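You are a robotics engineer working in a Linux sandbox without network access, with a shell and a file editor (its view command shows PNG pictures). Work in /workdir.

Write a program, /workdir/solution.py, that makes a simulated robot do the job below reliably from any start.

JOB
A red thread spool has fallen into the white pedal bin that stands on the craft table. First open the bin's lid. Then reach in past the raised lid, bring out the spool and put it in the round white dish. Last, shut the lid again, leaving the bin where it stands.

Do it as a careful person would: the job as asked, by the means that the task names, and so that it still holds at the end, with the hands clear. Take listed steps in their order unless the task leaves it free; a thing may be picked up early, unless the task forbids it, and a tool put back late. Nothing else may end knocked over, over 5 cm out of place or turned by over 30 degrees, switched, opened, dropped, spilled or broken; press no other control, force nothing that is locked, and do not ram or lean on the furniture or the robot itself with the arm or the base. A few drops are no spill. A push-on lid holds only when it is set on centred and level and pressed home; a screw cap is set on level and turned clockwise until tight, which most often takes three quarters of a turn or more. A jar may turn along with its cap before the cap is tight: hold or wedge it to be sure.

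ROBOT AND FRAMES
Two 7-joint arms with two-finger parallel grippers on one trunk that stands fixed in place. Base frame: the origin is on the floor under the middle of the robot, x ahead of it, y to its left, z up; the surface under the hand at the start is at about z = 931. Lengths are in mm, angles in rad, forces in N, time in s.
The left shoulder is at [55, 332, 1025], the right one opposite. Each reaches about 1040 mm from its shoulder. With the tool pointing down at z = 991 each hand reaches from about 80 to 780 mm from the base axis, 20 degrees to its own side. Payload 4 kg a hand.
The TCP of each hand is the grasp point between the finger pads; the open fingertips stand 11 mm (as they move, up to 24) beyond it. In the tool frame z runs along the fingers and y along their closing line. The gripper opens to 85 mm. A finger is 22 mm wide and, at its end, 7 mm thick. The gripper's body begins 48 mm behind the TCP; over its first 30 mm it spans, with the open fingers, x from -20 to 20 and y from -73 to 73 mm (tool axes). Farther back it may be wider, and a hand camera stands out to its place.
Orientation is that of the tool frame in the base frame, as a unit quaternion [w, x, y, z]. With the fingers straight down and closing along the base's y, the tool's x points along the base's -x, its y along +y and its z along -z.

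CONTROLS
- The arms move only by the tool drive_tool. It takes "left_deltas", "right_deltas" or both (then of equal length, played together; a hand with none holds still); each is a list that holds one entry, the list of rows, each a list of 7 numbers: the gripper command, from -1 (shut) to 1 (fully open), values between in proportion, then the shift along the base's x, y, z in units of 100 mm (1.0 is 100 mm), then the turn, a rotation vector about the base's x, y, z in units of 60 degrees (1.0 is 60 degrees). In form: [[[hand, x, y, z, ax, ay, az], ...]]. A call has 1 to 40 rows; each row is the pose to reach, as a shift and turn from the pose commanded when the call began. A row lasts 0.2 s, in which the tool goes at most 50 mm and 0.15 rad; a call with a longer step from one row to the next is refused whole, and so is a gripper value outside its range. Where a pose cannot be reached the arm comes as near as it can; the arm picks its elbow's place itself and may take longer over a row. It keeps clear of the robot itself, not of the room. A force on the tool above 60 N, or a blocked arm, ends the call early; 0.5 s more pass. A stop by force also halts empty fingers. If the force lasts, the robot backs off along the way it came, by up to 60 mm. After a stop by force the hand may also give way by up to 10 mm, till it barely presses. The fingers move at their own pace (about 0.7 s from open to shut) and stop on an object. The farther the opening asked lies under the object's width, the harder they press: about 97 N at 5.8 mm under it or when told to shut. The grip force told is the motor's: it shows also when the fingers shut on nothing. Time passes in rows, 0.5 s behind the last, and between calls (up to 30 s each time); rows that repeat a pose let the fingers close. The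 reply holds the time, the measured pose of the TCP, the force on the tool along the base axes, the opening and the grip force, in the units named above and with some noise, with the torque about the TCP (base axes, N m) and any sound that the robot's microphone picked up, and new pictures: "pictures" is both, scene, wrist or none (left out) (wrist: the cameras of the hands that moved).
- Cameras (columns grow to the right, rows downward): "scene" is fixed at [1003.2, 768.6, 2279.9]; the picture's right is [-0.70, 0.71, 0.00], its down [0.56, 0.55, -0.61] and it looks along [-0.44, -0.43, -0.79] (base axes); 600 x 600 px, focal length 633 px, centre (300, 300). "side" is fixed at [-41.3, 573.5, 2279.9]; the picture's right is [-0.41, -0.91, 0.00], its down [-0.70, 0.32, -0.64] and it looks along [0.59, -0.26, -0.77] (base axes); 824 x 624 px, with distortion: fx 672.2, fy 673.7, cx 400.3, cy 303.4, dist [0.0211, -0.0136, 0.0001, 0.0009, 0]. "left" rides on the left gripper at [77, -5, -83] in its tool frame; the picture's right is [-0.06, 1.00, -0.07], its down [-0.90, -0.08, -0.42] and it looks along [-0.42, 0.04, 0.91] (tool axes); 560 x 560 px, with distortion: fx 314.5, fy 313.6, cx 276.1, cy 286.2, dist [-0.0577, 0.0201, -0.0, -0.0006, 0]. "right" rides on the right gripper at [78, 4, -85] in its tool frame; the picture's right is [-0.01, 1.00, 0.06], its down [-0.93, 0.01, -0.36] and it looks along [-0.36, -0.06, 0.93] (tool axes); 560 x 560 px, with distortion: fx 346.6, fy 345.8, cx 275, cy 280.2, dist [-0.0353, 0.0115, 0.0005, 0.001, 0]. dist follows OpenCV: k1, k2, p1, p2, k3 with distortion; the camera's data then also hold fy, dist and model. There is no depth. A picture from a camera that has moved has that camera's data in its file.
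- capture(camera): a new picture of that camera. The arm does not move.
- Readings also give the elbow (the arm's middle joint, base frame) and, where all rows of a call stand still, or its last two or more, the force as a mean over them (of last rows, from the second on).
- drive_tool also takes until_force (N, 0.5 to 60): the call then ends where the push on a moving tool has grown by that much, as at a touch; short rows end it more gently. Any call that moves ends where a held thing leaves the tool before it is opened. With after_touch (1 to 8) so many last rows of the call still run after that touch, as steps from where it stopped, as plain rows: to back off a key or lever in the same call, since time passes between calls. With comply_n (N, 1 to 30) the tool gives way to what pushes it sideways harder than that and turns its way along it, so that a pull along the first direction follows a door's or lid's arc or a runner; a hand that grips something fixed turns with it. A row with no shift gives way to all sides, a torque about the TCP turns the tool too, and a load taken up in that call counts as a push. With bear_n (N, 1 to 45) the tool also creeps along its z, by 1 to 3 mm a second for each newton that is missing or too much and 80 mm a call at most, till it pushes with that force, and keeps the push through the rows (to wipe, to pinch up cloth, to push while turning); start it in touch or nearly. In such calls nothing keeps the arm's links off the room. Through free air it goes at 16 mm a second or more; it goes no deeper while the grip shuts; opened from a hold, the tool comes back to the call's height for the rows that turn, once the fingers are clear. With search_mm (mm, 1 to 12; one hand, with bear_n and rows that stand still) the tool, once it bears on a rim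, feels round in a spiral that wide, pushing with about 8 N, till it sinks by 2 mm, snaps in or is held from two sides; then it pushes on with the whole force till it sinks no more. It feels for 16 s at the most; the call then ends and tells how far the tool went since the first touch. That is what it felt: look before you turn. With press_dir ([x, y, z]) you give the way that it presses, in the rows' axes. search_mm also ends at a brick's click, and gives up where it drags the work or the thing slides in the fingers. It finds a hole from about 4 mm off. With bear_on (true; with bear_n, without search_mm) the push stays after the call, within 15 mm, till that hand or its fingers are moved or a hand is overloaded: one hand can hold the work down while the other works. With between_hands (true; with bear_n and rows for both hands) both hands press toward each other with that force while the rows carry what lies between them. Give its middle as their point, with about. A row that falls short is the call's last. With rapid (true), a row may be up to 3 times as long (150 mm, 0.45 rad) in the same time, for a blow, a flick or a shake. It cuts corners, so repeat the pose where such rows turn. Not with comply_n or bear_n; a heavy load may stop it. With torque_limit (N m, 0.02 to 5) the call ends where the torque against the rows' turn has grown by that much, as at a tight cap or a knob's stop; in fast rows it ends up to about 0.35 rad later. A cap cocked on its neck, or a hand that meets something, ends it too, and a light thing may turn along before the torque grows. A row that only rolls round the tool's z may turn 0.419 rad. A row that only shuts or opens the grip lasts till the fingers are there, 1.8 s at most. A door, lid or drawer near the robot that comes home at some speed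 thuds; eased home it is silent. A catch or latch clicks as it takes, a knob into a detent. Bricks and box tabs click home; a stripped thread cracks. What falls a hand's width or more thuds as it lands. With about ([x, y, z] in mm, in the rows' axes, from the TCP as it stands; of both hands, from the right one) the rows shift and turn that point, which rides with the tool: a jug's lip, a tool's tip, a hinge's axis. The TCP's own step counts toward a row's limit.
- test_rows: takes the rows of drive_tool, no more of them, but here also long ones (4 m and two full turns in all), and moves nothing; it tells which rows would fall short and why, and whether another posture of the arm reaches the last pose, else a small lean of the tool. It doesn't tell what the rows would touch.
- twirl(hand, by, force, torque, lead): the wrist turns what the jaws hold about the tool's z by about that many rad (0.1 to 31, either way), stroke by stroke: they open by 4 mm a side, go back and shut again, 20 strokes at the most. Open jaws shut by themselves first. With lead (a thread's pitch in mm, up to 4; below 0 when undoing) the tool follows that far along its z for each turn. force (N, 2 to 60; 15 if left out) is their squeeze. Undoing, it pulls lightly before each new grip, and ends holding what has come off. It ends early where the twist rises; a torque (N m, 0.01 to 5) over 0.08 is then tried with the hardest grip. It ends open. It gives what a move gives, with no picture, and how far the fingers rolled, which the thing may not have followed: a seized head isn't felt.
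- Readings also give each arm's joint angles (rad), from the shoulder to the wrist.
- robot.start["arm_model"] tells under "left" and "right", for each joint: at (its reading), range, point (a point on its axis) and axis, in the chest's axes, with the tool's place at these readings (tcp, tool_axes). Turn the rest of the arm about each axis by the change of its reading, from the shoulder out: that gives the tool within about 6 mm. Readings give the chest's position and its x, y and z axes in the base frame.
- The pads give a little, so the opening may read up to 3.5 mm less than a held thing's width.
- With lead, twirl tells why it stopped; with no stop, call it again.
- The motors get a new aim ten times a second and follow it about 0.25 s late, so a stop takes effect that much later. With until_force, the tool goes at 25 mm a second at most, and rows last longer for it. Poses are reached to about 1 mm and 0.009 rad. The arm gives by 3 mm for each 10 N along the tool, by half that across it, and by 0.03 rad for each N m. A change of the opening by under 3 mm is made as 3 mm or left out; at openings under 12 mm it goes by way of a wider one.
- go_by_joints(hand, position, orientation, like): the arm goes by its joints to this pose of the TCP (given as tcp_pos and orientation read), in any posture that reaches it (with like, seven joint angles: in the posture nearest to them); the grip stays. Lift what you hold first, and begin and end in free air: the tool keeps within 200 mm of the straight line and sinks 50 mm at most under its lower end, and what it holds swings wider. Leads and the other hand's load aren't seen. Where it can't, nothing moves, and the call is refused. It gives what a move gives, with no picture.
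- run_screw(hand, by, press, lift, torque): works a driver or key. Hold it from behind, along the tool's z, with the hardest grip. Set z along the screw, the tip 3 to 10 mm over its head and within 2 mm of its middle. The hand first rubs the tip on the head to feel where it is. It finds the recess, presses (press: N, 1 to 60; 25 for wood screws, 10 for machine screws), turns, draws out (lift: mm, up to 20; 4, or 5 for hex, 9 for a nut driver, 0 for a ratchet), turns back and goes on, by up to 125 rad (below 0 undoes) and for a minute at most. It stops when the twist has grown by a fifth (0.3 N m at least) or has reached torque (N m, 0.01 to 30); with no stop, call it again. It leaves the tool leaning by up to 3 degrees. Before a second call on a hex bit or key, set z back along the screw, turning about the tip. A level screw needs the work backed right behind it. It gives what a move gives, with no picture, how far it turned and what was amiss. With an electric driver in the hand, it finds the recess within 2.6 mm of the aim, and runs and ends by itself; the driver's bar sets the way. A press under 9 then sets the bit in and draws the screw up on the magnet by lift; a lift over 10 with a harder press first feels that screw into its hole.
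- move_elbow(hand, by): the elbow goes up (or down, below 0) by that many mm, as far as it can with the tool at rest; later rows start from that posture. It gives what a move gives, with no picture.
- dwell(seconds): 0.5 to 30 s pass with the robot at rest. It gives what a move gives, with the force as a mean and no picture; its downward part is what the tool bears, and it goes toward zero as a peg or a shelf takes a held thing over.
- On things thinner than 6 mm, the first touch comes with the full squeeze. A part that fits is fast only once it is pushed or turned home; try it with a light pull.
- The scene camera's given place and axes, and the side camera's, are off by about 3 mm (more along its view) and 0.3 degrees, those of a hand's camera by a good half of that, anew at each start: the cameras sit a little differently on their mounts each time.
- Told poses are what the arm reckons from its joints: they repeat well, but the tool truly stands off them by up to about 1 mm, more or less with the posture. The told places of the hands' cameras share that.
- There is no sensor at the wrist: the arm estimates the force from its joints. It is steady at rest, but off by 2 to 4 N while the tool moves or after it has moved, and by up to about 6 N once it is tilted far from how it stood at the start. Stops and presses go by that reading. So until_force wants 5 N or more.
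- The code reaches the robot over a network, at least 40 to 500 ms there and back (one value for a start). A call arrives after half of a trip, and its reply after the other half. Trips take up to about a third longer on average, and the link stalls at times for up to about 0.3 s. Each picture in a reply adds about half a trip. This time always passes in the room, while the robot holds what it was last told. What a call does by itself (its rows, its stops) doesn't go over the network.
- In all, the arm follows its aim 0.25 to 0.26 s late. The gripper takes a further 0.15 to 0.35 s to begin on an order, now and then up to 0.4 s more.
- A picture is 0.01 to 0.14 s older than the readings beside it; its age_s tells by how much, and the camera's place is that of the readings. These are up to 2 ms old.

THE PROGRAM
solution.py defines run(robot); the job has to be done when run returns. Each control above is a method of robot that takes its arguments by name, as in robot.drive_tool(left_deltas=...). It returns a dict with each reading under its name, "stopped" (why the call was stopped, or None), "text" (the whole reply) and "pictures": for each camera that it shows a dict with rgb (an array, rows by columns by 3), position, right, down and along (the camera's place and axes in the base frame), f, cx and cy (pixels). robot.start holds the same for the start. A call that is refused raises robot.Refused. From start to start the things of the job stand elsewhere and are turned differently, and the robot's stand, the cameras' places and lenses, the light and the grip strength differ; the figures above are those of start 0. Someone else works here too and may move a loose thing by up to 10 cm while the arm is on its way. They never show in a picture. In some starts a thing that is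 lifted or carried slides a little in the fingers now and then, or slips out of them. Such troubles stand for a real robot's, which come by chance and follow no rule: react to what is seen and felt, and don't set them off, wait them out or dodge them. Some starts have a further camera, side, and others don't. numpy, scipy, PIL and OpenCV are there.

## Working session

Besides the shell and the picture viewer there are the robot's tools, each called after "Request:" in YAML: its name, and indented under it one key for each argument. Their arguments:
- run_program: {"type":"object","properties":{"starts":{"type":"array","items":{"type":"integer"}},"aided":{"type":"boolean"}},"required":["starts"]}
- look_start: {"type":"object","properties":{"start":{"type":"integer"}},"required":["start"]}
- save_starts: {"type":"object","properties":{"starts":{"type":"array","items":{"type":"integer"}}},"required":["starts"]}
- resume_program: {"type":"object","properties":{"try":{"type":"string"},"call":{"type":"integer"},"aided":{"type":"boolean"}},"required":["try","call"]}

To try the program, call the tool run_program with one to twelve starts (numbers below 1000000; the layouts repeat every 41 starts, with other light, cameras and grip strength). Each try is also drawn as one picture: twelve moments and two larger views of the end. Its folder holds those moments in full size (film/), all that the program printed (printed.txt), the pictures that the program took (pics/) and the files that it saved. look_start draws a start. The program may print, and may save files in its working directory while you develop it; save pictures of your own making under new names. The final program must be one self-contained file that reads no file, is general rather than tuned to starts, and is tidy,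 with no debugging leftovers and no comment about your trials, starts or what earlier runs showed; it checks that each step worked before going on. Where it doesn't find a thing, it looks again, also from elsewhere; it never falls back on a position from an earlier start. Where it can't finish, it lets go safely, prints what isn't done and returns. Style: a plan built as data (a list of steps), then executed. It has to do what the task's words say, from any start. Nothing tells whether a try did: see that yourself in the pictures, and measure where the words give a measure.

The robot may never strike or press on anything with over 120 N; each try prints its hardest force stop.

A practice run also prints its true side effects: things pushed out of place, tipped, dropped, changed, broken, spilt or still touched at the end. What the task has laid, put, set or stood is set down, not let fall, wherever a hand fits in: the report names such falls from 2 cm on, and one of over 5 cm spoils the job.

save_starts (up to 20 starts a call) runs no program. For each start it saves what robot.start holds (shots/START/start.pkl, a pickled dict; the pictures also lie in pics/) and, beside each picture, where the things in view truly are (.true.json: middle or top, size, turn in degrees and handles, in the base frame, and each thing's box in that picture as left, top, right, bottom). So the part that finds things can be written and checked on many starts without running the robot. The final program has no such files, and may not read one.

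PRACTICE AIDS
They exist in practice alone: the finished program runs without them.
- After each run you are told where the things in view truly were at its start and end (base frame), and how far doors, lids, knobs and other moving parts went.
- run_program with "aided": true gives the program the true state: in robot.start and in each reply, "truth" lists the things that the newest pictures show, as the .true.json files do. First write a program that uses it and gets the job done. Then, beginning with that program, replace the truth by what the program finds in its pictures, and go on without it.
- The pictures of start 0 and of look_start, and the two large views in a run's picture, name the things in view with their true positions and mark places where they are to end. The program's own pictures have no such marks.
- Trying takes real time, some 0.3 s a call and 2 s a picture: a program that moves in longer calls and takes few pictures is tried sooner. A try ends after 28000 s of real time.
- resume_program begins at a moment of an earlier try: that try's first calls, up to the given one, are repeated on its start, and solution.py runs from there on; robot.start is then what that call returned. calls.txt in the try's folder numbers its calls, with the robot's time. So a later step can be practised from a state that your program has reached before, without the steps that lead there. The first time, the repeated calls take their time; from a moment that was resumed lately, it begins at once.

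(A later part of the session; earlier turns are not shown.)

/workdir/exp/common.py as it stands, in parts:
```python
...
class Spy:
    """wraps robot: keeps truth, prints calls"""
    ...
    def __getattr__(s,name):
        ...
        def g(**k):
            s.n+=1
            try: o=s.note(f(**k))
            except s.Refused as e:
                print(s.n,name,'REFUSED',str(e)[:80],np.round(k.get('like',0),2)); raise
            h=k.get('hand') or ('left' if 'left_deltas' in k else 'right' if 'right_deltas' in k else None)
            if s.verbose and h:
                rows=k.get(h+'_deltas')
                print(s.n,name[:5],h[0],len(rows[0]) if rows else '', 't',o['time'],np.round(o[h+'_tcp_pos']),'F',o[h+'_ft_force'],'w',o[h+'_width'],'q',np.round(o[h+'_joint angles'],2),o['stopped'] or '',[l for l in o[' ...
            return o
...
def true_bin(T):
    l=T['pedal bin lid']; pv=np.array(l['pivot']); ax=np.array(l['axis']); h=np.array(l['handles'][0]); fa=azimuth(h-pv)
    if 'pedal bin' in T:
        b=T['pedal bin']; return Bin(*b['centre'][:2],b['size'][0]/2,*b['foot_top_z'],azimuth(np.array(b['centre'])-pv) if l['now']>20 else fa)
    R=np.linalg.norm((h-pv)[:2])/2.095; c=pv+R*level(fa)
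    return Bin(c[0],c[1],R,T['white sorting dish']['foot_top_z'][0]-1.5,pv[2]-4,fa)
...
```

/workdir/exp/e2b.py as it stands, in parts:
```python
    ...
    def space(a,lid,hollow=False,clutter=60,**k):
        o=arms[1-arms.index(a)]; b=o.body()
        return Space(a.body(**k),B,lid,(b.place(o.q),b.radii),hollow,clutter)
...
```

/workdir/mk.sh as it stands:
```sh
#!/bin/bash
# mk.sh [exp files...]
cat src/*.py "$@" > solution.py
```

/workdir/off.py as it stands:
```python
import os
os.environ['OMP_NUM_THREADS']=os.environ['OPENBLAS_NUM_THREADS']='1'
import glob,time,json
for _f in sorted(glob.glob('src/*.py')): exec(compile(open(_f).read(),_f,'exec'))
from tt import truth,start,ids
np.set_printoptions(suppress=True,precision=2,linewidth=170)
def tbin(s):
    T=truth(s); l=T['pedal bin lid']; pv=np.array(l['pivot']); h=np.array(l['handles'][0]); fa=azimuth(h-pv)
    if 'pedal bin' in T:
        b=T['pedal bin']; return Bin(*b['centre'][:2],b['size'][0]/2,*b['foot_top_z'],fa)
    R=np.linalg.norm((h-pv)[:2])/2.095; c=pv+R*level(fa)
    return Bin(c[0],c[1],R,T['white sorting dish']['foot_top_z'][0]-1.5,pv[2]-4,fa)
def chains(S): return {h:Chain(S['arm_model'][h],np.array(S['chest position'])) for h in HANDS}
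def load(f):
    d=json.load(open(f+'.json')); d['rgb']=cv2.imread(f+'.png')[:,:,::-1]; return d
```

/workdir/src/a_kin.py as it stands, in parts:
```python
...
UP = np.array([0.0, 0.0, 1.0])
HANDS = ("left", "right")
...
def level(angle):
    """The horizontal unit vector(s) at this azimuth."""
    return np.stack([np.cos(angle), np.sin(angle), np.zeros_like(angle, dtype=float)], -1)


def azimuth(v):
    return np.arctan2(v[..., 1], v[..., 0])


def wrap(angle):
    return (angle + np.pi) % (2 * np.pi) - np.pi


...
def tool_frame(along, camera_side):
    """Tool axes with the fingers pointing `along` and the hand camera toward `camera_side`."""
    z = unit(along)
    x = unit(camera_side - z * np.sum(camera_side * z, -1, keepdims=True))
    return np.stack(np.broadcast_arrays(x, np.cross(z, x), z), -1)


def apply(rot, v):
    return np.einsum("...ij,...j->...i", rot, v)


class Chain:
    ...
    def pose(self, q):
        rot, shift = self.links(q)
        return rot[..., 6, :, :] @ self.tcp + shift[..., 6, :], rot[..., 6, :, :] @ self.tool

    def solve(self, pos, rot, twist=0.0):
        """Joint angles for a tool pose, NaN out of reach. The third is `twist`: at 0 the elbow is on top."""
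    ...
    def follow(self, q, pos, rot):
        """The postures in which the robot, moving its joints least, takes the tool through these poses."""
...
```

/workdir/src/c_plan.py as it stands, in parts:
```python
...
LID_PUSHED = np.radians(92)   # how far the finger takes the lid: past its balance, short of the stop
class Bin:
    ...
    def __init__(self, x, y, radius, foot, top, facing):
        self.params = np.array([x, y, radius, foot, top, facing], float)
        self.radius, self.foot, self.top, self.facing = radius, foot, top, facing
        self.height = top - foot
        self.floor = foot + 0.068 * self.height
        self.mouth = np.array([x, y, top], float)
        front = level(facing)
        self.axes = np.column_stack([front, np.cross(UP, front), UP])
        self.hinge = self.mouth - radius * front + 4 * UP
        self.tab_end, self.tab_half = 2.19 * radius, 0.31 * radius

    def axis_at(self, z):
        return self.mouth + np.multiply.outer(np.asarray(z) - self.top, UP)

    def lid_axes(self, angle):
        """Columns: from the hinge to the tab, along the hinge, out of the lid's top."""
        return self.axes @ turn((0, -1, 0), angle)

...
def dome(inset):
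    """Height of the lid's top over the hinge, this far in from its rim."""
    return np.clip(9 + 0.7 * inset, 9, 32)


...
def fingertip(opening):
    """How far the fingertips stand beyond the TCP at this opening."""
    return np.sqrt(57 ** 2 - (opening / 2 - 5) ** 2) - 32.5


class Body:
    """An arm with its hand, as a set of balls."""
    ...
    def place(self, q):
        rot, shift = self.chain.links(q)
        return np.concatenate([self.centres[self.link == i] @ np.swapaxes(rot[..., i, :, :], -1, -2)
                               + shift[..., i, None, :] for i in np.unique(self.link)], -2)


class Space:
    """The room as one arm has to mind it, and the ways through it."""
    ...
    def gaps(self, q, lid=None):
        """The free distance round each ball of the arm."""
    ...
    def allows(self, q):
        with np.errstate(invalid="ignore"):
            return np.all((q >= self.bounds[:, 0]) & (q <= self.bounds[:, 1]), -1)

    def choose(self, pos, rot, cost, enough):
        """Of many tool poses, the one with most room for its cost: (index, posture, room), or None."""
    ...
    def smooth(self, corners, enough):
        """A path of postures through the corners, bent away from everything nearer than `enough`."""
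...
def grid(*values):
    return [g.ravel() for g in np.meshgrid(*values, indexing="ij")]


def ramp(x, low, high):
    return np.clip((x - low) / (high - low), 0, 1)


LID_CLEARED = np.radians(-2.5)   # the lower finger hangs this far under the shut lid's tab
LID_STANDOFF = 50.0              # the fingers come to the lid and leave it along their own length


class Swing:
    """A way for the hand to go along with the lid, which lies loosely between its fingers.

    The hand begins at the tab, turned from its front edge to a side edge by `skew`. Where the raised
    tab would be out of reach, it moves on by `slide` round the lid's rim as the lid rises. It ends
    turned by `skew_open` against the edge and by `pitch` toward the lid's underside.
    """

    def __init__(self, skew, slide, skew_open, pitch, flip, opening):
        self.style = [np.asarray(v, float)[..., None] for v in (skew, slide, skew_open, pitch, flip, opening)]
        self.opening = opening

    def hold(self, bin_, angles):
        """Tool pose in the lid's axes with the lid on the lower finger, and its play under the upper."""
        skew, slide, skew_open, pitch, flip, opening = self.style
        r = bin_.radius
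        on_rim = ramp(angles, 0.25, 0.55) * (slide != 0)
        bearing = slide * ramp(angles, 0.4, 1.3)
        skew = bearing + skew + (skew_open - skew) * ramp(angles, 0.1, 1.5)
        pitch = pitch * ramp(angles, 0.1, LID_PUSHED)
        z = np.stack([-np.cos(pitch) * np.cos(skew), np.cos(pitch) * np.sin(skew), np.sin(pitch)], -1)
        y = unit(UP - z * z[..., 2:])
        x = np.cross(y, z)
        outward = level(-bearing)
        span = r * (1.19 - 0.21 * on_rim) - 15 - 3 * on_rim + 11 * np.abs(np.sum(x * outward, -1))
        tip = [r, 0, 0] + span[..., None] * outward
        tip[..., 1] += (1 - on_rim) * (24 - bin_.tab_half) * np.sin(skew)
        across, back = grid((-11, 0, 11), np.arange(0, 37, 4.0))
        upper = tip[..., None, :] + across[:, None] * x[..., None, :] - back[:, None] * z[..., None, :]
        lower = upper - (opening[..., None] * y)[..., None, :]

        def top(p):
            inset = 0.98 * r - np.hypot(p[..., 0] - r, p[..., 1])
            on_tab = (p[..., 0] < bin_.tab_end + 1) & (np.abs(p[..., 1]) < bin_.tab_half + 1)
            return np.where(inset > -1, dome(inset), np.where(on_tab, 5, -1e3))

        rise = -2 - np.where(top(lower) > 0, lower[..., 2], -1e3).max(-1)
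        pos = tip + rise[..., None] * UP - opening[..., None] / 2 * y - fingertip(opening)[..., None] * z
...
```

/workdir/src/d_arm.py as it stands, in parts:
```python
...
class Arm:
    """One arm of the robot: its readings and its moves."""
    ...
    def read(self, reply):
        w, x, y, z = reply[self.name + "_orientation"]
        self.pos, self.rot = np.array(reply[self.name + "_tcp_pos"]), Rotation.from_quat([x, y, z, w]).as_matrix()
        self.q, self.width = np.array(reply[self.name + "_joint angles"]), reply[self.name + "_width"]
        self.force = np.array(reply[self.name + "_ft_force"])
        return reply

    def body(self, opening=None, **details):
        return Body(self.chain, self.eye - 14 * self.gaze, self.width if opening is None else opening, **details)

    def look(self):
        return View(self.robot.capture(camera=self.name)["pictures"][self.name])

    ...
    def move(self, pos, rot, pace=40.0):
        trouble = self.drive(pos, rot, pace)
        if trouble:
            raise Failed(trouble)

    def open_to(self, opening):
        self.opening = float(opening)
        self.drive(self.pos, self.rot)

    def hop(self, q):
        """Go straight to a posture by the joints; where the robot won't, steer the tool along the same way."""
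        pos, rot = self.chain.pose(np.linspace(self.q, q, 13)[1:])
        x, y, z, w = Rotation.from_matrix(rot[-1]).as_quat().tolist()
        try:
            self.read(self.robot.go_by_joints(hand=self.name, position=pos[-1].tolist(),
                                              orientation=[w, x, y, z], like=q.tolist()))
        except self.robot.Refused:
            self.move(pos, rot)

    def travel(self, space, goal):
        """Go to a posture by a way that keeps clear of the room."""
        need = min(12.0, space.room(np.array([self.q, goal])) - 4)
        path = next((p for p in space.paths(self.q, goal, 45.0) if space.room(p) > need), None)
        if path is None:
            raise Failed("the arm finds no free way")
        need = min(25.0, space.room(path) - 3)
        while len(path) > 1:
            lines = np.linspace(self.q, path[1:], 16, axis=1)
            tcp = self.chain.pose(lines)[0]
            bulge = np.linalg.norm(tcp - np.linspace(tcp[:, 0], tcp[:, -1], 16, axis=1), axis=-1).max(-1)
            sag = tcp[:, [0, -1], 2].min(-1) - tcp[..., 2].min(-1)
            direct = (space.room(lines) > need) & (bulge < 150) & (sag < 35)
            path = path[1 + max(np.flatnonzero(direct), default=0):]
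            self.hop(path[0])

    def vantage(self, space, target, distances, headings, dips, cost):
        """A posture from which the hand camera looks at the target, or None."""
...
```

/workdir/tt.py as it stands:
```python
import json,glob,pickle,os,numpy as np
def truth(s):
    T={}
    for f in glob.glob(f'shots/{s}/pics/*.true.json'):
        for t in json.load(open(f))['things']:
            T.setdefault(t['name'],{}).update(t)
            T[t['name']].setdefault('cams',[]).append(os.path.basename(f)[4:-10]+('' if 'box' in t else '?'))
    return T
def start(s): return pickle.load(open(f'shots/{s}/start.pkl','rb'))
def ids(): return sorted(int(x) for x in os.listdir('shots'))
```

```bash
cd /workdir && python - <<'EOF'
s=open('src/c_plan.py').read()
i=s.index('LID_CLEARED =')
s=s[:i]+'''LID_STANDOFF = 50.0   # the fingers come to the lid and leave it along their own length


class Swing:
    """A way for the hand to go along with the lid, which lies loosely between its fingers.

    The fingers are at the tab or, with a `bearing`, that far round the lid's rim. From shut to open
    the hand's angle to that edge goes from `skew` to `skew_open`, and it comes to point at the lid's
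    underside by `pitch`. As the bin slides easily, the finger that drives the lid keeps to one spot
    of it: the lower finger to open, the upper one to shut.
    """

    def __init__(self, bin_, shutting, *style):
        self.bin, self.shutting, self.opening = bin_, shutting, style[-1]
        self.style = [np.asarray(v, float)[..., None] for v in style]
        bearing = style[0]
        self.lowest = np.where(bearing == 0, -0.04, 10 / (bin_.radius * (0.9 + 0.85 * np.cos(bearing))))

    def hold(self, angles):
        """Tool pose in the lid's axes with the lid on the lower finger, and its play under the upper."""
        bearing, skew, skew_open, pitch, flip, opening = self.style
        r = self.bin.radius
        skew = bearing + skew + (skew_open - skew) * ramp(angles, 0.1, 1.5)
        pitch = (pitch * ramp(angles, 0.1, LID_PUSHED))[..., None]
        z = np.sin(pitch) * UP - np.cos(pitch) * level(-skew)
        y = np.cos(pitch) * UP + np.sin(pitch) * level(-skew)
        x = np.cross(y, z)
        outward, jaws = level(-bearing), opening[..., None] * y
        span = np.where(bearing == 0, 1.19 * r - 14, 0.98 * r - 18) + 11 * np.abs(np.sum(x * outward, -1))
        tip = [r, 0, 0] + span[..., None] * outward + (0 if self.shutting else jaws)
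        across, back = grid((-11, 0, 11), np.arange(0, 37, 4.0))
        upper = tip[..., None, :] + across[:, None] * x[..., None, :] - back[:, None] * z[..., None, :]
        lower = upper - jaws[..., None, :]

        def faces(p):
            inset = 0.98 * r - np.hypot(p[..., 0] - r, p[..., 1])
            on_tab = (p[..., 0] < self.bin.tab_end + 1) & (np.abs(p[..., 1]) < self.bin.tab_half + 1)
            return np.select([inset > -1, on_tab], [-3, 0], 1e3), np.select([inset > -1, on_tab], [dome(inset), 5], -1e3)

        rise = (faces(lower)[0] - lower[..., 2]).min(-1)
        pos = tip + rise[..., None] * UP - jaws / 2 - fingertip(opening)[..., None] * z
        rot = np.stack([flip[..., None] * x, flip[..., None] * y, z], -1)
        return pos, rot, (upper[..., 2] - faces(upper)[1]).min(-1) + rise

    def poses(self, angles, back=0.0):
        """Tool poses at these lid angles, drawn `back` mm out along the fingers."""
        angles = np.asarray(angles)
        pos, rot, play = self.hold(angles)
        if self.shutting:
            pos = pos - (np.minimum(play, 40) / 2 * ramp(angles, 1.0, 1.4))[..., None] * UP
        axes = self.bin.lid_axes(angles)
        return self.bin.hinge + apply(axes, pos - np.asarray(back)[..., None] * rot[..., 2]), axes @ rot


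def plan_swing(space, shutting):
    """The best way for this arm to take the lid through its arc, and the posture to begin in."""
    bin_, chain, lid = space.bin, space.chain, space.lid if shutting else LID_PUSHED
    if shutting:
        ends = np.radians(grid((-100, -80, -60, -40, 0, 40, 60, 80, 100), range(-90, 91, 15), range(0, 49, 8))).T
        ends = ends[(ends[:, 0] == 0) | (np.abs(ends[:, 1]) < 0.8)]
        openings = np.arange(28, 85, 4.0)
        play = Swing(bin_, True, ends[:, :1], 0, ends[:, 1:2], ends[:, 2:], 1, openings).hold(np.array([lid]))[2][..., 0]
        ends = np.column_stack([ends, openings[np.argmin(np.abs(play - 26), 1)]])[play.max(1) > 16]
    else:
        ends = np.column_stack(grid(0, np.radians(range(-105, 106, 15)), np.radians(range(0, 113, 14)), 45))
    skew, flip, twist, end = grid(np.radians(range(-90, 91, 10)), (-1, 1), (-0.5, 0, 0.5), range(len(ends)))
    styles = np.column_stack([ends[end, 0], skew, ends[end, 1:3], flip, ends[end, 3]])
    usable = (styles[:, 0] == 0) | (np.abs(skew) < 0.8)
    share = np.r_[0, np.linspace(0, 1, 14), 1][::-1 if shutting else 1]
    back = np.r_[LID_STANDOFF, np.zeros(14), LID_STANDOFF]

    def arc(styles, part=slice(None)):
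        swing = Swing(bin_, shutting, *styles.T)
        angles = swing.lowest[:, None] * (1 - share[part]) + lid * share[part]
        return swing, angles, swing.poses(angles, back[part])

    for part in (share == 1, share == 0, slice(None)):
        styles, twist = styles[usable], twist[usable]
        swing, angles, poses = arc(styles, part)
        q = chain.solve(*poses, twist[:, None])
        usable = space.allows(q).all(-1)
    strides = np.abs(np.diff(q, axis=1))
    usable &= (swing.hold(angles)[2].min(-1) > 8) & (strides.max((1, 2)) < 0.7)
    cost = ((20 if shutting else 5) * styles[:, 3] ** 2 + 10 * (styles[:, 0] != 0) + 4 * np.abs(styles[:, 0])
            + 3 * np.abs(styles[:, 1] - styles[:, 2]) + 6 * np.abs(twist)
            + 2 * strides.max(-1).sum(-1) + 8 * strides[..., 0].sum(-1))
    best = [i for i in np.argsort(cost) if usable[i]][:500]
    if not best:
        return None
    styles, cost = styles[best], cost[best]
    swing, angles, poses = arc(styles)
    q = chain.follow(q[best, 0], *poses)
    room, slack = space.room(q, np.maximum(angles, 0)), chain.slack(q).min(-1)
    cost += (10 * np.abs(q[..., 2]).max(-1) - np.minimum(room, 20) - 40 * np.minimum(slack, 0.35)
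             - 15 * np.minimum(q[..., 5].min(-1), 0.8))
    return next(((Swing(bin_, shutting, *styles[i]), q[i, 0]) for i in np.argsort(cost)
                 if room[i] > 6 and slack[i] > 0.08), None)
'''
open('src/c_plan.py','w').write(s)
EOF
cat > t1.py <<'EOF'
from off import *
for s in range(30):
    S=start(s); B=tbin(s); C=chains(S); h,o=sorted(HANDS,key=lambda h:np.linalg.norm((C[h].shoulder-B.mouth)[:2])); c=C[h]
    ob=Body(C[o],(84,0,-96),85)
    out=''
    for sh in (0,1):
        t=time.time()
        sp=Space(Body(c,(84,0,-96),60,fingers=False),B,LID_PUSHED*sh,(ob.place(np.array(S[o+'_joint angles'])),ob.radii))
        r=plan_swing(sp,sh)
        if r is None: out+=' NONE '; continue
        sw,q=r; A=np.linspace(sw.lowest,LID_PUSHED,20)[::-1 if sh else 1]; Q=c.follow(q,*sw.poses(A))
        st=np.array([v[0] for v in sw.style]); st[:4]=np.degrees(st[:4])
        out+=f' {st.round().astype(int)} room {sp.room(Q,np.maximum(A,0)):.0f} sl {c.slack(Q).min():.2f} q3 {np.abs(Q[:,2]).max():.1f} {time.time()-t:.1f}s |'
    print(s,out)
EOF
python t1.py
```

```text
0  [ 0 70 90 42  1 45] room 12 sl 0.28 q3 0.4 0.4s | [100 -40 -15  16   1  52] room 43 sl 0.41 q3 0.0 0.7s |
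1  [ 0 10  0 84 -1 45] room 57 sl 0.43 q3 0.3 0.5s | [60 20 30  8  1 52] room 46 sl 0.41 q3 0.0 1.0s |
2  [ 0 40 45 70 -1 45] room 45 sl 0.50 q3 0.3 0.5s | [100   0   0   0   1  52] room 51 sl 0.39 q3 0.1 0.8s |
3  [ 0 70 75 42  1 45] room 30 sl 0.46 q3 0.1 0.6s | [60  0 30 24  1 56] room 38 sl 0.39 q3 0.1 0.7s |
4  [ 0 50 90 56 -1 45] room 37 sl 0.37 q3 0.2 0.2s | [80 30 30  8  1 52] room 46 sl 0.67 q3 0.1 0.8s |
5  [ 0 10  0 56 -1 45] room 57 sl 0.41 q3 0.2 0.6s | [60 40 30  0  1 52] room 46 sl 0.37 q3 0.1 0.8s |
6  [ 0 30 30 56 -1 45] room 50 sl 0.40 q3 0.3 0.5s | [80 20 15  0  1 52] room 52 sl 0.37 q3 0.0 0.9s |
7  [ 0 40 60 56 -1 45] room 44 sl 0.52 q3 0.3 0.5s | [80 30 30  0  1 52] room 50 sl 0.36 q3 0.1 0.8s |
8  [ 0 20 30 70 -1 45] room 54 sl 0.45 q3 0.4 0.6s | [60 30 30  0  1 52] room 50 sl 0.34 q3 0.0 0.8s |
9  [  0 -60 -75  42  -1  45] room 38 sl 0.35 q3 0.1 0.6s | [  0 -60 -75  32  -1  60] room 16 sl 0.36 q3 0.1 0.9s |
10  [ 0 30 45 56 -1 45] room 48 sl 0.38 q3 0.3 0.5s | [100   0   0   0   1  52] room 51 sl 0.45 q3 0.0 0.8s |
11  [ 0 60 75 70 -1 45] room 36 sl 0.40 q3 0.6 0.4s | [60 40 45  0  1 52] room 44 sl 0.43 q3 0.1 0.7s |
12  [ 0 40 45 42 -1 45] room 46 sl 0.52 q3 0.3 0.5s | [ 0 50 45 24 -1 48] room 33 sl 0.44 q3 0.3 0.8s |
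13  [  0  30 105  56   1  45] room 31 sl 0.32 q3 0.4 0.2s | [100 -40 -15  40   1  68] room 26 sl 0.23 q3 0.1 0.3s |
14  [ 0 60 75 42  1 45] room 39 sl 0.43 q3 0.1 0.5s | [40 10 45 32  1 60] room 29 sl 0.38 q3 0.0 0.7s |
15  [ 0 10 15 56 -1 45] room 57 sl 0.32 q3 0.4 0.5s | [100 -10 -15   0   1  52] room 53 sl 0.40 q3 0.1 0.7s |
16  [ 0 60 90 42  1 45] room 20 sl 0.29 q3 0.3 0.2s | [ 80 -40   0  32   1  60] room 34 sl 0.37 q3 0.1 0.5s |
17  [ 0 20 30 70 -1 45] room 54 sl 0.40 q3 0.4 0.7s | [60 30 30  0  1 52] room 50 sl 0.46 q3 0.0 0.9s |
18  [ 0 70 90 56  1 45] room 21 sl 0.46 q3 0.2 0.4s | [60 10 30 40  1 72] room 23 sl 0.36 q3 0.2 0.4s |
19  [ 0 70 75 42  1 45] room 31 sl 0.28 q3 0.1 0.6s | [60 30 30  0  1 52] room 50 sl 0.48 q3 0.0 0.8s |
20  [ 0 60 90 42  1 45] room 19 sl 0.25 q3 0.4 0.3s | [100 -40 -15  24   1  56] room 38 sl 0.44 q3 0.0 0.7s |
21  [ 0 40  0 98 -1 45] room 45 sl 0.36 q3 0.4 0.2s | [60 20 45  0  1 52] room 44 sl 0.36 q3 0.0 0.6s |
22  [   0  -50 -105   56   -1   45] room 24 sl 0.43 q3 0.1 0.3s | [-60   0 -45  32  -1  60] room 28 sl 0.39 q3 0.1 0.4s |
23  [  0   0 -15  70  -1  45] room 57 sl 0.31 q3 0.3 0.5s | [100 -30 -15  16   1  52] room 44 sl 0.44 q3 0.0 0.8s |
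24  [ 0  0  0 98 -1 45] room 57 sl 0.42 q3 0.4 0.2s | [100 -40 -15  32   1  60] room 33 sl 0.43 q3 0.1 0.4s |
25  [ 0 10 30 56 -1 45] room 56 sl 0.44 q3 0.1 0.6s | [ 0 10 45 24 -1 48] room 35 sl 0.41 q3 0.1 0.7s |
26  [ 0 70 90 56  1 45] room 21 sl 0.33 q3 0.5 0.2s | [ 80 -20  15  16   1  52] room 44 sl 0.32 q3 0.1 0.5s |
27  [ 0 10  0 56 -1 45] room 57 sl 0.44 q3 0.1 0.7s | [60 40 30  0  1 52] room 47 sl 0.43 q3 0.1 0.8s |
28  [ 0  0  0 56 -1 45] room 57 sl 0.31 q3 0.2 0.6s | [60 20 30  8  1 52] room 46 sl 0.42 q3 0.0 1.0s |
29  [ 0 20 15 56 -1 45] room 55 sl 0.37 q3 0.3 0.5s | [100   0   0   8   1  52] room 47 sl 0.32 q3 0.1 0.7s |
```

```bash
cd /workdir && sed -i 's/ + 10 \* (styles\[:, 0\] != 0) + 4 \* np.abs(styles\[:, 0\])/ + 20 * (styles[:, 0] != 0) + 6 * np.abs(styles[:, 0])/' src/c_plan.py && cat > exp/e1.py <<'EOF'

def run(robot):
    robot=Spy(robot,False); T=robot.T
    arms=[Arm(robot,h) for h in HANDS]
    B=true_bin(T); pv=np.array(T['pedal bin lid']['pivot'])
    def lid(): l=T['pedal bin lid']; print('LID',l['now'],'moved',(np.array(l['pivot'])-pv)@B.axes); return np.radians(l['now'])
    arm,other=sorted(arms,key=lambda a:np.linalg.norm((a.chain.shoulder-B.mouth)[:2]))
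    def space(a,lid,hollow=False,clutter=60,**k):
        o=arms[1-arms.index(a)]; b=o.body()
        return Space(a.body(**k),B,lid,(b.place(o.q),b.radii),hollow,clutter)
    toward=azimuth(B.mouth-arm.chain.shoulder)
    sp=space(arm,0)
    for tgt,dip,head in ((B.mouth-100*UP,0.6,toward),(B.mouth+0.4*B.radius*level(B.facing)-30*UP,1.1,B.facing+np.pi)):
        q=arm.vantage(sp,tgt,(300,350,400,470),toward+np.radians(np.arange(-80,81,20)),np.radians((25,35,45,55,65)),
            lambda d,h,p: np.abs(d-400)*0.04+30*np.abs(p-dip)+8*np.abs(wrap(h-head)))
        if q is None: print('no vantage'); continue
        arm.travel(sp,q); arm.look()
    swing,q0=plan_swing(space(arm,0,clutter=0,opening=60,fingers=False),False)
    print('swing',[float(np.round(v[0],2)) for v in swing.style])
    arm.open_to(swing.opening)
    arm.travel(space(arm,0),q0)
    arm.look()
    arm.move(*swing.poses([swing.lowest]),10)
    arm.move(*swing.poses(np.linspace(swing.lowest,LID_PUSHED,40)),13)
    arm.move(*swing.poses([LID_PUSHED],LID_STANDOFF),10)
    robot.capture(camera='scene'); arm.look()
    a=lid()
    arm.open_to(85)
    sp=space(arm,a)
    tgt=B.axis_at(B.floor)
    q=arm.vantage(sp,tgt,B.height+np.array((90,130,170,220)),np.radians(np.arange(0,360,30)),np.radians((76,80,85,89.9)),
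            lambda d,h,p: np.abs(d-B.height-170)*0.05+60*np.abs(p-np.pi/2))
    print('lookin',q)
    if q is not None:
        arm.travel(sp,q); arm.look()
        for n in T:
            if 'spool' in n: print('SPOOL',T[n]['size'],T[n]['tilt'],np.array(T[n]['foot_top_z'])-B.foot,'rel',(np.array(T[n]['centre'])-B.axis_at(B.foot))@B.axes,B.radius,B.height)
    q=arm.vantage(sp,B.mouth+0.6*B.radius*(UP-level(B.facing)),(350,400,470,550),toward+np.radians(np.arange(-80,81,20)),np.radians((5,15,25,35)),
            lambda d,h,p: np.abs(d-400)*0.04+30*np.abs(p-0.3)+8*np.abs(wrap(h-toward)))
    if q is not None: arm.travel(sp,q); arm.look()
    swing,q0=plan_swing(space(arm,a,clutter=0,opening=60,fingers=False),True)
    print('swing',[float(np.round(v[0],2)) for v in swing.style])
    arm.open_to(swing.opening)
    arm.travel(space(arm,a),q0); arm.look()
    arm.move(*swing.poses([a]),10)
    robot.verbose=True
    arm.move(*swing.poses(np.linspace(a,swing.lowest+0.12,40)),11)
    arm.move(*swing.poses(np.linspace(0.1,0,4)+swing.lowest),4)
    arm.move(*swing.poses([swing.lowest],LID_STANDOFF),10)
    robot.capture(camera='scene'); arm.look()
    lid()
EOF
python - <<'EOF'
s=open('exp/common.py').read()
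s=s.replace("'t',o['time'],np.round(o[h+'_tcp_pos']),'F',o[h+'_ft_force'],'w',o[h+'_width'],'q',np.round(o[h+'_joint angles'],2),","'t',o['time'],*((np.round(o[h+'_tcp_pos']),'F',o[h+'_ft_force'],'w',o[h+'_width'],'q',np.round(o[h+'_joint angles'],2)) if s.verbose==2 else ()),")
open('exp/common.py','w').write(s)
EOF
./mk.sh exp/common.py exp/e1.py
```

```text
(no output)
```

Request:
run_program:
  starts: [13,21,22,24,26,5]
  aided: true

```text
start 13: the program ran to its end; ended at 66 s after 32 calls; force stops 0; side effects: none; picture: runs/016_start13/film.png
truly, at the start (base frame, mm): pedal bin lid middle [437.0, 692.0, 1378.0], turned to -0.0 degrees (shut 0.0, open 94.0); white sorting dish middle [752.0, 497.0, 1017.0], turned 123.0 degrees; pedal middle [334.0, 577.0, 1038.0], turned to -0.0 degrees (shut 0.0, open 6.0); pedal bin middle [438.0, 693.0, 1178.0], turned -42.0 degrees; hello stamp middle [637.0, -224.0, 1010.0], turned -88.0 degrees; brown powdered gift tag middle [658.0, -283.0, 997.0], turned -83.0 degrees; grey powdered gift tag middle [669.0, -336.0, 997.0], turned -87.0 degrees; thanks stamp middle [699.0, -207.0, 1010.0], turned -81.0 degrees
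truly, at the end (base frame, mm): pedal bin lid middle [437.0, 693.0, 1378.0], turned to -0.0 degrees (shut 0.0, open 94.0); white sorting dish middle [752.0, 497.0, 1017.0], turned 123.0 degrees; hello stamp middle [637.0, -224.0, 1010.0], turned -88.0 degrees; brown powdered gift tag middle [658.0, -283.0, 997.0], turned -83.0 degrees; grey powdered gift tag middle [669.0, -336.0, 997.0], turned -87.0 degrees; thanks stamp middle [699.0, -207.0, 1010.0], turned -81.0 degrees; pedal bin middle [437.0, 694.0, 1178.0], turned -42.0 degrees; pedal middle [334.0, 577.0, 1038.0], turned to -0.0 degrees (shut 0.0, open 6.0)
truly, parts that move: pedal bin lid turns from 0 (shut) to 94 (open) degrees: -0 at the start, -0 to 91.6 on the way, -0 at the end; pedal turns from 0 (shut) to 6 (open) degrees: -0 at the start, -0 to -0 on the way, -0 at the end
1 go_by_joints REFUSED it found no way there; nothing moved [ 0.72 -0.76  0.    1.97  1.32  1.58 -1.2 ]
swing [0.0, 0.52, 1.83, 0.98, 1.0, 45.0]
LID 91.6 moved [0. 0. 0.]
lookin [-1.1   0.03  0.    0.7  -0.33  1.85  0.39]
SPOOL [30.0, 30.0, 45.0] 0 [25. 70.] rel [ 0.  0. 47.] 130.5 362.0
19 go_by_joints REFUSED it found no way there; nothing moved [-2.18 -0.25  0.    1.8  -1.69  1.76  1.52]
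swing [1.75, -0.7, -0.26, 0.7, 1.0, 68.0]
23 go_by_joints REFUSED it found no way there; nothing moved [-1.52  0.7   0.01  0.36 -1.48  1.58 -2.02]
28 drive l 20 t 62.6  
29 drive l 5 t 64.3  
30 drive l 6 t 66.1  ['heard: thud']
LID -0.0 moved [-0.08 -1.41  0.  ]

start 21: the program ran to its end; ended at 81 s after 34 calls; force stops 0; side effects: none; picture: runs/016_start21/film.png
truly, at the start (base frame, mm): pedal bin lid middle [517.0, 510.0, 1378.0], turned to -0.0 degrees (shut 0.0, open 94.0); white sorting dish middle [902.0, 181.0, 990.0], turned 18.0 degrees; hello stamp middle [610.0, -385.0, 984.0], turned -94.0 degrees; brown powdered gift tag middle [624.0, -445.0, 971.0], turned -89.0 degrees; thanks stamp middle [672.0, -375.0, 984.0], turned -87.0 degrees; grey powdered gift tag middle [628.0, -497.0, 971.0], turned -93.0 degrees; pedal bin middle [517.0, 511.0, 1165.0], turned -14.0 degrees; black ink pad lid middle [770.0, -365.0, 989.0], turned -102.0 degrees; black ink pad middle [770.0, -365.0, 982.0], turned -102.0 degrees; pedal middle [481.0, 361.0, 1015.0], turned to -0.0 degrees (shut 0.0, open 6.0); watercolour card middle [763.0, -473.0, 972.0], turned -91.0 degrees; clear piercing ruler middle [763.0, -175.0, 976.0], turned -165.0 degrees
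truly, at the end (base frame, mm): pedal bin lid middle [517.0, 509.0, 1378.0], turned to -0.0 degrees (shut 0.0, open 94.0); white sorting dish middle [902.0, 181.0, 990.0], turned 18.0 degrees; hello stamp middle [610.0, -385.0, 984.0], turned -94.0 degrees; brown powdered gift tag middle [624.0, -445.0, 971.0], turned -89.0 degrees; thanks stamp middle [672.0, -375.0, 984.0], turned -87.0 degrees; grey powdered gift tag middle [628.0, -497.0, 971.0], turned -93.0 degrees; pedal bin middle [517.0, 511.0, 1165.0], turned -14.0 degrees; black ink pad lid middle [770.0, -365.0, 989.0], turned -102.0 degrees; pedal middle [481.0, 361.0, 1015.0], turned to -0.0 degrees (shut 0.0, open 6.0); black ink pad middle [770.0, -365.0, 982.0], turned -102.0 degrees; watercolour card middle [763.0, -473.0, 972.0], turned -91.0 degrees; clear piercing ruler middle [763.0, -175.0, 976.0], turned -165.0 degrees
truly, parts that move: pedal bin lid turns from 0 (shut) to 94 (open) degrees: -0 at the start, -0 to 94 on the way, -0 at the end; pedal turns from 0 (shut) to 6 (open) degrees: -0 at the start, -0 to -0 on the way, -0 at the end
swing [0.0, 0.7, 0.0, 1.71, -1.0, 45.0]
LID 94.0 moved [0. 0. 0.]
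lookin [-0.8   0.03  0.    0.71 -0.41  1.83  0.55]
SPOOL [28.0, 28.0, 42.0] 0 [27. 70.] rel [ 0.  0. 48.] 128.5 387.0
21 go_by_joints REFUSED it found no way there; nothing moved [-1.97 -0.58  0.02  1.95 -1.65  1.66  1.29]
swing [1.05, 0.35, 0.79, 0.0, 1.0, 52.0]
30 drive l 24 t 76.8  
31 drive l 6 t 78.7  
32 drive l 6 t 80.5  ['heard: thud']
LID -0.0 moved [0. 0. 0.]

start 22: the program ran to its end; ended at 79 s after 31 calls; force stops 0; side effects: none; picture: runs/016_start22/film.png
truly, at the start (base frame, mm): pedal bin lid middle [698.0, -200.0, 1302.0], turned to -0.0 degrees (shut 0.0, open 94.0); white sorting dish middle [704.0, -761.0, 925.0], turned -105.0 degrees; pedal middle [548.0, -183.0, 949.0], turned to 0.0 degrees (shut 0.0, open 6.0); pedal bin middle [699.0, -200.0, 1094.0], turned -96.0 degrees
truly, at the end (base frame, mm): pedal bin lid middle [698.0, -200.0, 1302.0], turned to -0.0 degrees (shut 0.0, open 94.0); white sorting dish middle [704.0, -761.0, 925.0], turned -105.0 degrees; pedal bin middle [699.0, -200.0, 1094.0], turned -96.0 degrees; pedal middle [548.0, -183.0, 949.0], turned to 0.0 degrees (shut 0.0, open 6.0)
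truly, parts that move: pedal bin lid turns from 0 (shut) to 94 (open) degrees: -0 at the start, -0 to 94 on the way, -0 at the end; pedal turns from 0 (shut) to 6 (open) degrees: 0 at the start, 0 to 0.1 on the way, 0 at the end
swing [0.0, -0.87, -1.83, 0.98, -1.0, 45.0]
LID 94.0 moved [0. 0. 0.]
lookin [ 0.36  0.27 -0.    0.69  0.24  1.6  -0.29]
SPOOL [27.0, 27.0, 42.0] 0 [26. 68.] rel [ 0.  0. 47.] 126.5 376.0
17 go_by_joints REFUSED it found no way there; nothing moved [ 0.14 -0.23  0.01  1.76 -1.91  0.76  1.89]
swing [-1.05, 0.0, -0.79, 0.56, -1.0, 60.0]
22 go_by_joints REFUSED it found no way there; nothing moved [-0.44  0.71 -0.    0.63 -1.75  1.24 -1.77]
27 drive r 25 t 74.1  
28 drive r 6 t 76.0  
29 drive r 6 t 78.5  ['heard: thud']
LID -0.0 moved [0. 0. 0.]

start 24: the program ran to its end; ended at 66 s after 31 calls; force stops 0; side effects: none; picture: runs/016_start24/film.png
truly, at the start (base frame, mm): pedal bin lid middle [525.0, 640.0, 1363.0], turned to -0.0 degrees (shut 0.0, open 94.0); white sorting dish middle [917.0, 242.0, 991.0], turned 158.0 degrees; hello stamp middle [552.0, -296.0, 985.0], turned -97.0 degrees; brown powdered gift tag middle [564.0, -358.0, 972.0], turned -92.0 degrees; grey powdered gift tag middle [565.0, -412.0, 972.0], turned -96.0 degrees; thanks stamp middle [616.0, -290.0, 985.0], turned -90.0 degrees; pedal middle [427.0, 508.0, 1014.0], turned to -0.0 degrees (shut 0.0, open 6.0); pedal bin middle [526.0, 641.0, 1157.0], turned -37.0 degrees; watercolour card middle [704.0, -395.0, 972.0], turned -94.0 degrees; black ink pad lid middle [717.0, -285.0, 989.0], turned -105.0 degrees; black ink pad middle [717.0, -285.0, 982.0], turned -105.0 degrees; heat tool switch middle [644.0, -605.0, 1019.0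], turned to -12.0 degrees (shut -12.0, open 12.0); embossing heat tool middle [665.0, -605.0, 996.0], turned 176.0 degrees
truly, at the end (base frame, mm): pedal bin lid middle [525.0, 640.0, 1363.0], turned to -0.0 degrees (shut 0.0, open 94.0); white sorting dish middle [917.0, 242.0, 991.0], turned 158.0 degrees; hello stamp middle [552.0, -296.0, 985.0], turned -97.0 degrees; brown powdered gift tag middle [564.0, -358.0, 972.0], turned -92.0 degrees; grey powdered gift tag middle [565.0, -412.0, 972.0], turned -96.0 degrees; thanks stamp middle [616.0, -290.0, 985.0], turned -90.0 degrees; watercolour card middle [704.0, -395.0, 972.0], turned -94.0 degrees; black ink pad lid middle [717.0, -285.0, 989.0], turned -105.0 degrees; black ink pad middle [717.0, -285.0, 982.0], turned -105.0 degrees; pedal bin middle [525.0, 641.0, 1157.0], turned -36.0 degrees; heat tool switch middle [644.0, -605.0, 1019.0], turned to -12.0 degrees (shut -12.0, open 12.0); embossing heat tool middle [665.0, -605.0, 996.0], turned 176.0 degrees
truly, parts that move: pedal bin lid turns from 0 (shut) to 94 (open) degrees: -0 at the start, -0 to 94 on the way, -0 at the end; pedal turns from 0 (shut) to 6 (open) degrees: -0 at the start, -0 to -0 on the way, 0 at the end; heat tool switch turns from -12 (shut) to 12 (open) degrees: -12 at the start, -12 to -12 on the way, -12 at the end
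1 go_by_joints REFUSED it found no way there; nothing moved [ 0.73 -0.76  0.    2.05  1.41  1.42 -1.26]
swing [0.0, 0.0, 0.0, 1.71, -1.0, 45.0]
LID 94.0 moved [0. 0. 1.]
lookin [-0.6   0.32  0.    0.32  0.02  1.91  0.07]
SPOOL [28.0, 28.0, 43.0] 0 [26. 68.] rel [ 0.  0. 47.] 138.5 371.0
19 go_by_joints REFUSED it found no way there; nothing moved [-1.79 -0.19  0.    1.89 -1.82  1.52  1.7 ]
swing [1.05, -0.17, 0.79, 0.56, 1.0, 60.0]
23 go_by_joints REFUSED it found no way there; nothing moved [-1.35  0.59 -0.    0.63 -1.69  1.35 -2.09]
27 drive l 27 t 61.5  
28 drive l 7 t 63.5  
29 drive l 6 t 65.4  ['heard: thud']
LID -0.0 moved [ 0.6 -0.8  0. ]

start 26: the program ran to its end; ended at 76 s after 30 calls; force stops 0; side effects: none; picture: runs/016_start26/film.png
truly, at the start (base frame, mm): pedal bin lid middle [531.0, 562.0, 1396.0], turned to -0.0 degrees (shut 0.0, open 94.0); white sorting dish middle [930.0, 149.0, 1029.0], turned -140.0 degrees; hello stamp middle [546.0, -388.0, 1021.0], turned -98.0 degrees; brown powdered gift tag middle [557.0, -451.0, 1008.0], turned -93.0 degrees; thanks stamp middle [611.0, -383.0, 1021.0], turned -91.0 degrees; grey powdered gift tag middle [557.0, -507.0, 1008.0], turned -97.0 degrees; black ink pad lid middle [714.0, -380.0, 1025.0], turned -106.0 degrees; black ink pad middle [714.0, -380.0, 1018.0], turned -106.0 degrees; pedal middle [447.0, 440.0, 1049.0], turned to -0.0 degrees (shut 0.0, open 6.0); watercolour card middle [699.0, -491.0, 1008.0], turned -95.0 degrees; pedal bin middle [532.0, 563.0, 1192.0], turned -34.0 degrees; clear piercing ruler middle [721.0, -181.0, 1012.0], turned -169.0 degrees; foam-taped card layer middle [721.0, -170.0, 1009.0], turned -98.0 degrees
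truly, at the end (base frame, mm): pedal bin lid middle [531.0, 562.0, 1396.0], turned to -0.0 degrees (shut 0.0, open 94.0); white sorting dish middle [930.0, 149.0, 1029.0], turned -140.0 degrees; hello stamp middle [546.0, -388.0, 1021.0], turned -98.0 degrees; brown powdered gift tag middle [557.0, -451.0, 1008.0], turned -93.0 degrees; thanks stamp middle [611.0, -383.0, 1021.0], turned -91.0 degrees; grey powdered gift tag middle [557.0, -507.0, 1008.0], turned -97.0 degrees; black ink pad lid middle [714.0, -380.0, 1025.0], turned -106.0 degrees; black ink pad middle [714.0, -380.0, 1018.0], turned -106.0 degrees; pedal bin middle [531.0, 563.0, 1192.0], turned -34.0 degrees; watercolour card middle [699.0, -491.0, 1008.0], turned -95.0 degrees; clear piercing ruler middle [721.0, -181.0, 1012.0], turned -169.0 degrees; foam-taped card layer middle [721.0, -170.0, 1009.0], turned -98.0 degrees; pedal middle [447.0, 440.0, 1049.0], turned to -0.0 degrees (shut 0.0, open 6.0)
truly, parts that move: pedal bin lid turns from 0 (shut) to 94 (open) degrees: -0 at the start, -0 to 91.6 on the way, -0 at the end; pedal turns from 0 (shut) to 6 (open) degrees: -0 at the start, -0 to -0 on the way, -0 at the end
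swing [0.0, 1.22, 1.57, 0.98, 1.0, 45.0]
LID 91.6 moved [0. 0. 0.]
lookin [-0.48  0.09  0.    0.58 -0.06  1.79 -0.05]
SPOOL [32.0, 32.0, 49.0] 0 [26. 75.] rel [ 0.  0. 51.] 124.5 369.0
18 go_by_joints REFUSED it found no way there; nothing moved [-1.85 -0.12  0.    1.74 -1.81  1.83  1.58]
swing [1.05, 0.0, 0.52, 0.42, 1.0, 56.0]
26 drive l 23 t 72.0  
27 drive l 6 t 73.8  
28 drive l 6 t 75.6  ['heard: thud']
LID -0.0 moved [ 0.56 -0.83  0.  ]

start 5: the program ran to its end; ended at 84 s after 33 calls; force stops 0; side effects: none; picture: runs/016_start5/film.png
truly, at the start (base frame, mm): pedal bin lid middle [601.0, 301.0, 1096.0], turned to -0.0 degrees (shut 0.0, open 94.0); white sorting dish middle [888.0, 149.0, 799.0], turned -41.0 degrees; pedal bin middle [602.0, 301.0, 931.0], turned -43.0 degrees; pedal middle [505.0, 198.0, 815.0], turned to -0.0 degrees (shut 0.0, open 6.0)
truly, at the end (base frame, mm): pedal bin lid middle [601.0, 301.0, 1096.0], turned to -0.0 degrees (shut 0.0, open 94.0); white sorting dish middle [888.0, 149.0, 799.0], turned -41.0 degrees; pedal bin middle [602.0, 301.0, 931.0], turned -43.0 degrees
truly, parts that move: pedal bin lid turns from 0 (shut) to 94 (open) degrees: -0 at the start, -0 to 91.3 on the way, -0 at the end; pedal turns from 0 (shut) to 6 (open) degrees: -0 at the start, -0 to -0 on the way, -0 at the end
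swing [0.0, 0.17, 0.0, 0.98, -1.0, 45.0]
LID 91.3 moved [0. 0. 0.]
lookin [ 0.05  0.15  0.    1.42 -0.04  1.13 -0.03]
SPOOL [26.0, 26.0, 40.0] 0 [21. 61.] rel [ 0.  0. 41.] 118.0 299.0
19 go_by_joints REFUSED it found no way there; nothing moved [-1.4   0.32  0.    2.38 -1.38  1.86  2.71]
swing [0.0, 0.17, 0.26, 0.7, -1.0, 60.0]
29 drive l 33 t 79.7  
30 drive l 8 t 81.9  ['heard: thud']
31 drive l 6 t 83.8  
LID -0.0 moved [0. 0. 0.]
```

```bash
cd /workdir
python - <<'EOF'
s=open('src/d_arm.py').read()
i=s.index('    def hop(');j=s.index('    def travel(')
s=s[:i]+'''    def swing_joints(self, q):
        pos, rot = self.chain.pose(q)
        x, y, z, w = Rotation.from_matrix(rot).as_quat().tolist()
        try:
            return self.read(self.robot.go_by_joints(hand=self.name, position=pos.tolist(),
                                                     orientation=[w, x, y, z], like=q.tolist()))
        except self.robot.Refused:
            return None

    def hop(self, q):
        """Go straight to a posture by the joints; where the robot won't, steer the tool the same way."""
        if not self.swing_joints(q):
            for part in np.split(np.linspace(self.q, q, 17)[1:], 4):
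                if not self.swing_joints(part[-1]):
                    self.move(*self.chain.pose(part))

'''+s[j:]
open('src/d_arm.py','w').write(s)
s=open('src/c_plan.py').read()
s=s.replace("foot + 0.068 * self.height","foot + 0.07 * self.height")
s+='''

def hanging(heading, tilt):
    """Tool axes with the fingers down, tilted toward the side `heading` where the hand camera is."""
    tilt = np.asarray(tilt)[..., None]
    return tool_frame(level(heading) * np.sin(tilt) - UP * np.cos(tilt), level(heading) + UP)


def plan_dive(space, goal):
    """Postures that take the TCP from over the bin's mouth down to `goal`, each with its room; or None."""
    bin_, chain = space.bin, space.chain
    toward = azimuth(goal - chain.shoulder)
    roll, tilt = np.radians(grid(range(-120, 121, 15), range(-4, 17, 2)))
    last = space.choose(np.tile(goal, (len(roll), 1)), hanging(toward + roll, tilt), 2 * np.abs(roll) + 10 * np.abs(tilt), 16)
    if last is None:
        return None
    paths, costs = last[1][None, None], np.zeros(1)
    ahead, aside, tilt, turned = grid(range(-90, 61, 10), range(-45, 46, 15), np.radians(range(-4, 65, 3)), (0, 0.5, 1))
    rot = hanging(toward + turned * roll[last[0]], tilt)
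    for z in np.linspace(goal[2], bin_.top + 75, 11)[1:]:
        q = chain.solve(bin_.axis_at(z) + np.outer(ahead, level(toward)) + np.outer(aside, level(toward + np.pi / 2)), rot)
        q = q[space.allows(q)]
        q = q[np.unique(q.round(4), axis=0, return_index=True)[1]]
        if not len(q):
            return None
        crowding = np.maximum(24 - space.gaps(q).min(-1), 0) ** 2
        keep = np.argsort(crowding + 20 * np.sum((q - paths[np.argmin(costs), 0]) ** 2, -1))[:250]
        totals = costs + 600 * np.sum((q[keep, None] - paths[:, 0]) ** 2, -1)
        paths = np.concatenate([q[keep, None], paths[totals.argmin(1)]], 1)
        costs = totals.min(1) + crowding[keep]
    return space.smooth(paths[np.argmin(costs)], 24.0)
'''
open('src/c_plan.py','w').write(s)
EOF
cat > t1.py <<'EOF'
from off import *
for s in range(30):
    S=start(s); B=tbin(s); C=chains(S); h,o=sorted(HANDS,key=lambda h:np.linalg.norm((C[h].shoulder-B.mouth)[:2])); c=C[h]
    ob=Body(C[o],(84,0,-96),85)
    t=time.time()
    sp=Space(Body(c,(84,0,-96),48),B,LID_PUSHED,(ob.place(np.array(S[o+'_joint angles'])),ob.radii),True)
    P=plan_dive(sp,B.axis_at(B.floor+43-22+23.7))
    if P is None: print(s,'NONE'); continue
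    pos,rot=c.pose(P); g=sp.gaps(P); Q=c.follow(P[0],pos,rot)
    print(s,int(B.radius),len(P),'room',g.min(-1)[::-2][::-1].round().astype(int),g[-1].argmin(),'tilt',np.degrees(np.arccos(-rot[[0,-1],2,2])).round(),'q7',P[[0,-1],6],'fol %.0f'%sp.room(Q),'%.1fs'%(time.time()-t))
EOF
python t1.py
```

```text
0 140 16 room [63 52 52 30 23 22 22  0] 8 tilt [50.  0.] q7 [0. 0.] fol -0 0.7s
1 137 16 room [84 69 56 31 24 23 22 22] 31 tilt [35.  0.] q7 [0. 0.] fol 22 0.6s
2 126 16 room [65 52 45 31 23 22 22 18] 31 tilt [41.  4.] q7 [0. 0.] fol 18 0.6s
3 125 16 room [70 55 43 27 23 23 22 17] 31 tilt [32.  4.] q7 [0. 0.] fol 17 0.5s
4 125 16 room [ 70  46  25  23  28  24  22 -16] 13 tilt [44. 10.] q7 [0. 0.] fol -16 0.5s
5 118 16 room [46 40 41 29 22 23 23 18] 31 tilt [38.  8.] q7 [0. 0.] fol 18 0.5s
6 118 16 room [55 44 38 25 22 23 22 18] 31 tilt [38.  8.] q7 [0. 0.] fol 18 0.5s
7 123 16 room [58 48 41 26 22 22 22 16] 31 tilt [41.  4.] q7 [0. 0.] fol 16 0.6s
8 122 16 room [61 47 40 27 23 22 22 19] 31 tilt [44.  6.] q7 [0. 0.] fol 19 0.6s
9 115 16 room [47 38 32 28 22 23 23 19] 31 tilt [38. 10.] q7 [0. 0.] fol 19 0.5s
10 126 16 room [67 53 45 31 23 22 22 19] 31 tilt [41.  4.] q7 [0. 0.] fol 19 0.6s
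11 129 16 room [66 51 46 27 23 22 22  7] 9 tilt [47.  0.] q7 [0. 0.] fol 7 0.6s
12 111 16 room [47 42 35 26 22 21 20 16] 31 tilt [38. 10.] q7 [0. 0.] fol 16 0.5s
13 130 16 room [ 72  51  41  44  30  25  23 -11] 10 tilt [53.  4.] q7 [0. 0.] fol -11 0.6s
14 114 16 room [51 41 34 26 22 23 22 19] 31 tilt [32. 10.] q7 [0. 0.] fol 19 0.5s
15 129 16 room [51 43 46 21 22 23 22 18] 31 tilt [38.  2.] q7 [0. 0.] fol 18 0.6s
16 133 16 room [41 33 41 22 22 22 22 10] 7 tilt [53.  4.] q7 [0.01 0.  ] fol 10 0.6s
17 118 16 room [62 48 35 26 23 22 22 10] 12 tilt [44.  4.] q7 [0. 0.] fol 10 0.6s
18 124 16 room [82 56 37 34 30 25 23  3] 12 tilt [38.  8.] q7 [0. 0.] fol 3 0.5s
19 122 16 room [77 53 37 36 25 22 21  8] 10 tilt [41.  2.] q7 [0. 0.] fol 8 0.6s
20 137 16 room [60 49 52 29 23 22 22  0] 9 tilt [50.  0.] q7 [0. 0.] fol 0 0.6s
21 128 16 room [ 72  54  46  40  26  23  21 -21] 10 tilt [53.  2.] q7 [0. 0.] fol -21 0.6s
22 126 16 room [ 79  49  33  35  34  27  23 -25] 11 tilt [44.  6.] q7 [0. 0.] fol -25 0.5s
23 136 16 room [57 52 50 23 22 23 22 21] 31 tilt [38.  0.] q7 [0. 0.] fol 21 0.6s
24 138 16 room [ 77  55  44  50  44  36  32 -17] 10 tilt [50.  6.] q7 [0. 0.] fol -17 0.6s
25 125 16 room [58 50 49 28 22 23 22 18] 31 tilt [32.  4.] q7 [0. 0.] fol 18 0.5s
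26 124 16 room [ 70  46  34  39  31  25  22 -21] 10 tilt [53.  4.] q7 [0. 0.] fol -21 0.6s
27 115 16 room [49 43 40 30 22 23 22 16] 31 tilt [35.  8.] q7 [0. 0.] fol 16 0.5s
28 113 16 room [38 33 33 23 22 22 21 18] 31 tilt [41. 10.] q7 [0. 0.] fol 18 0.5s
29 123 16 room [51 43 44 22 22 23 22 16] 31 tilt [35.  4.] q7 [0. 0.] fol 16 0.5s
```

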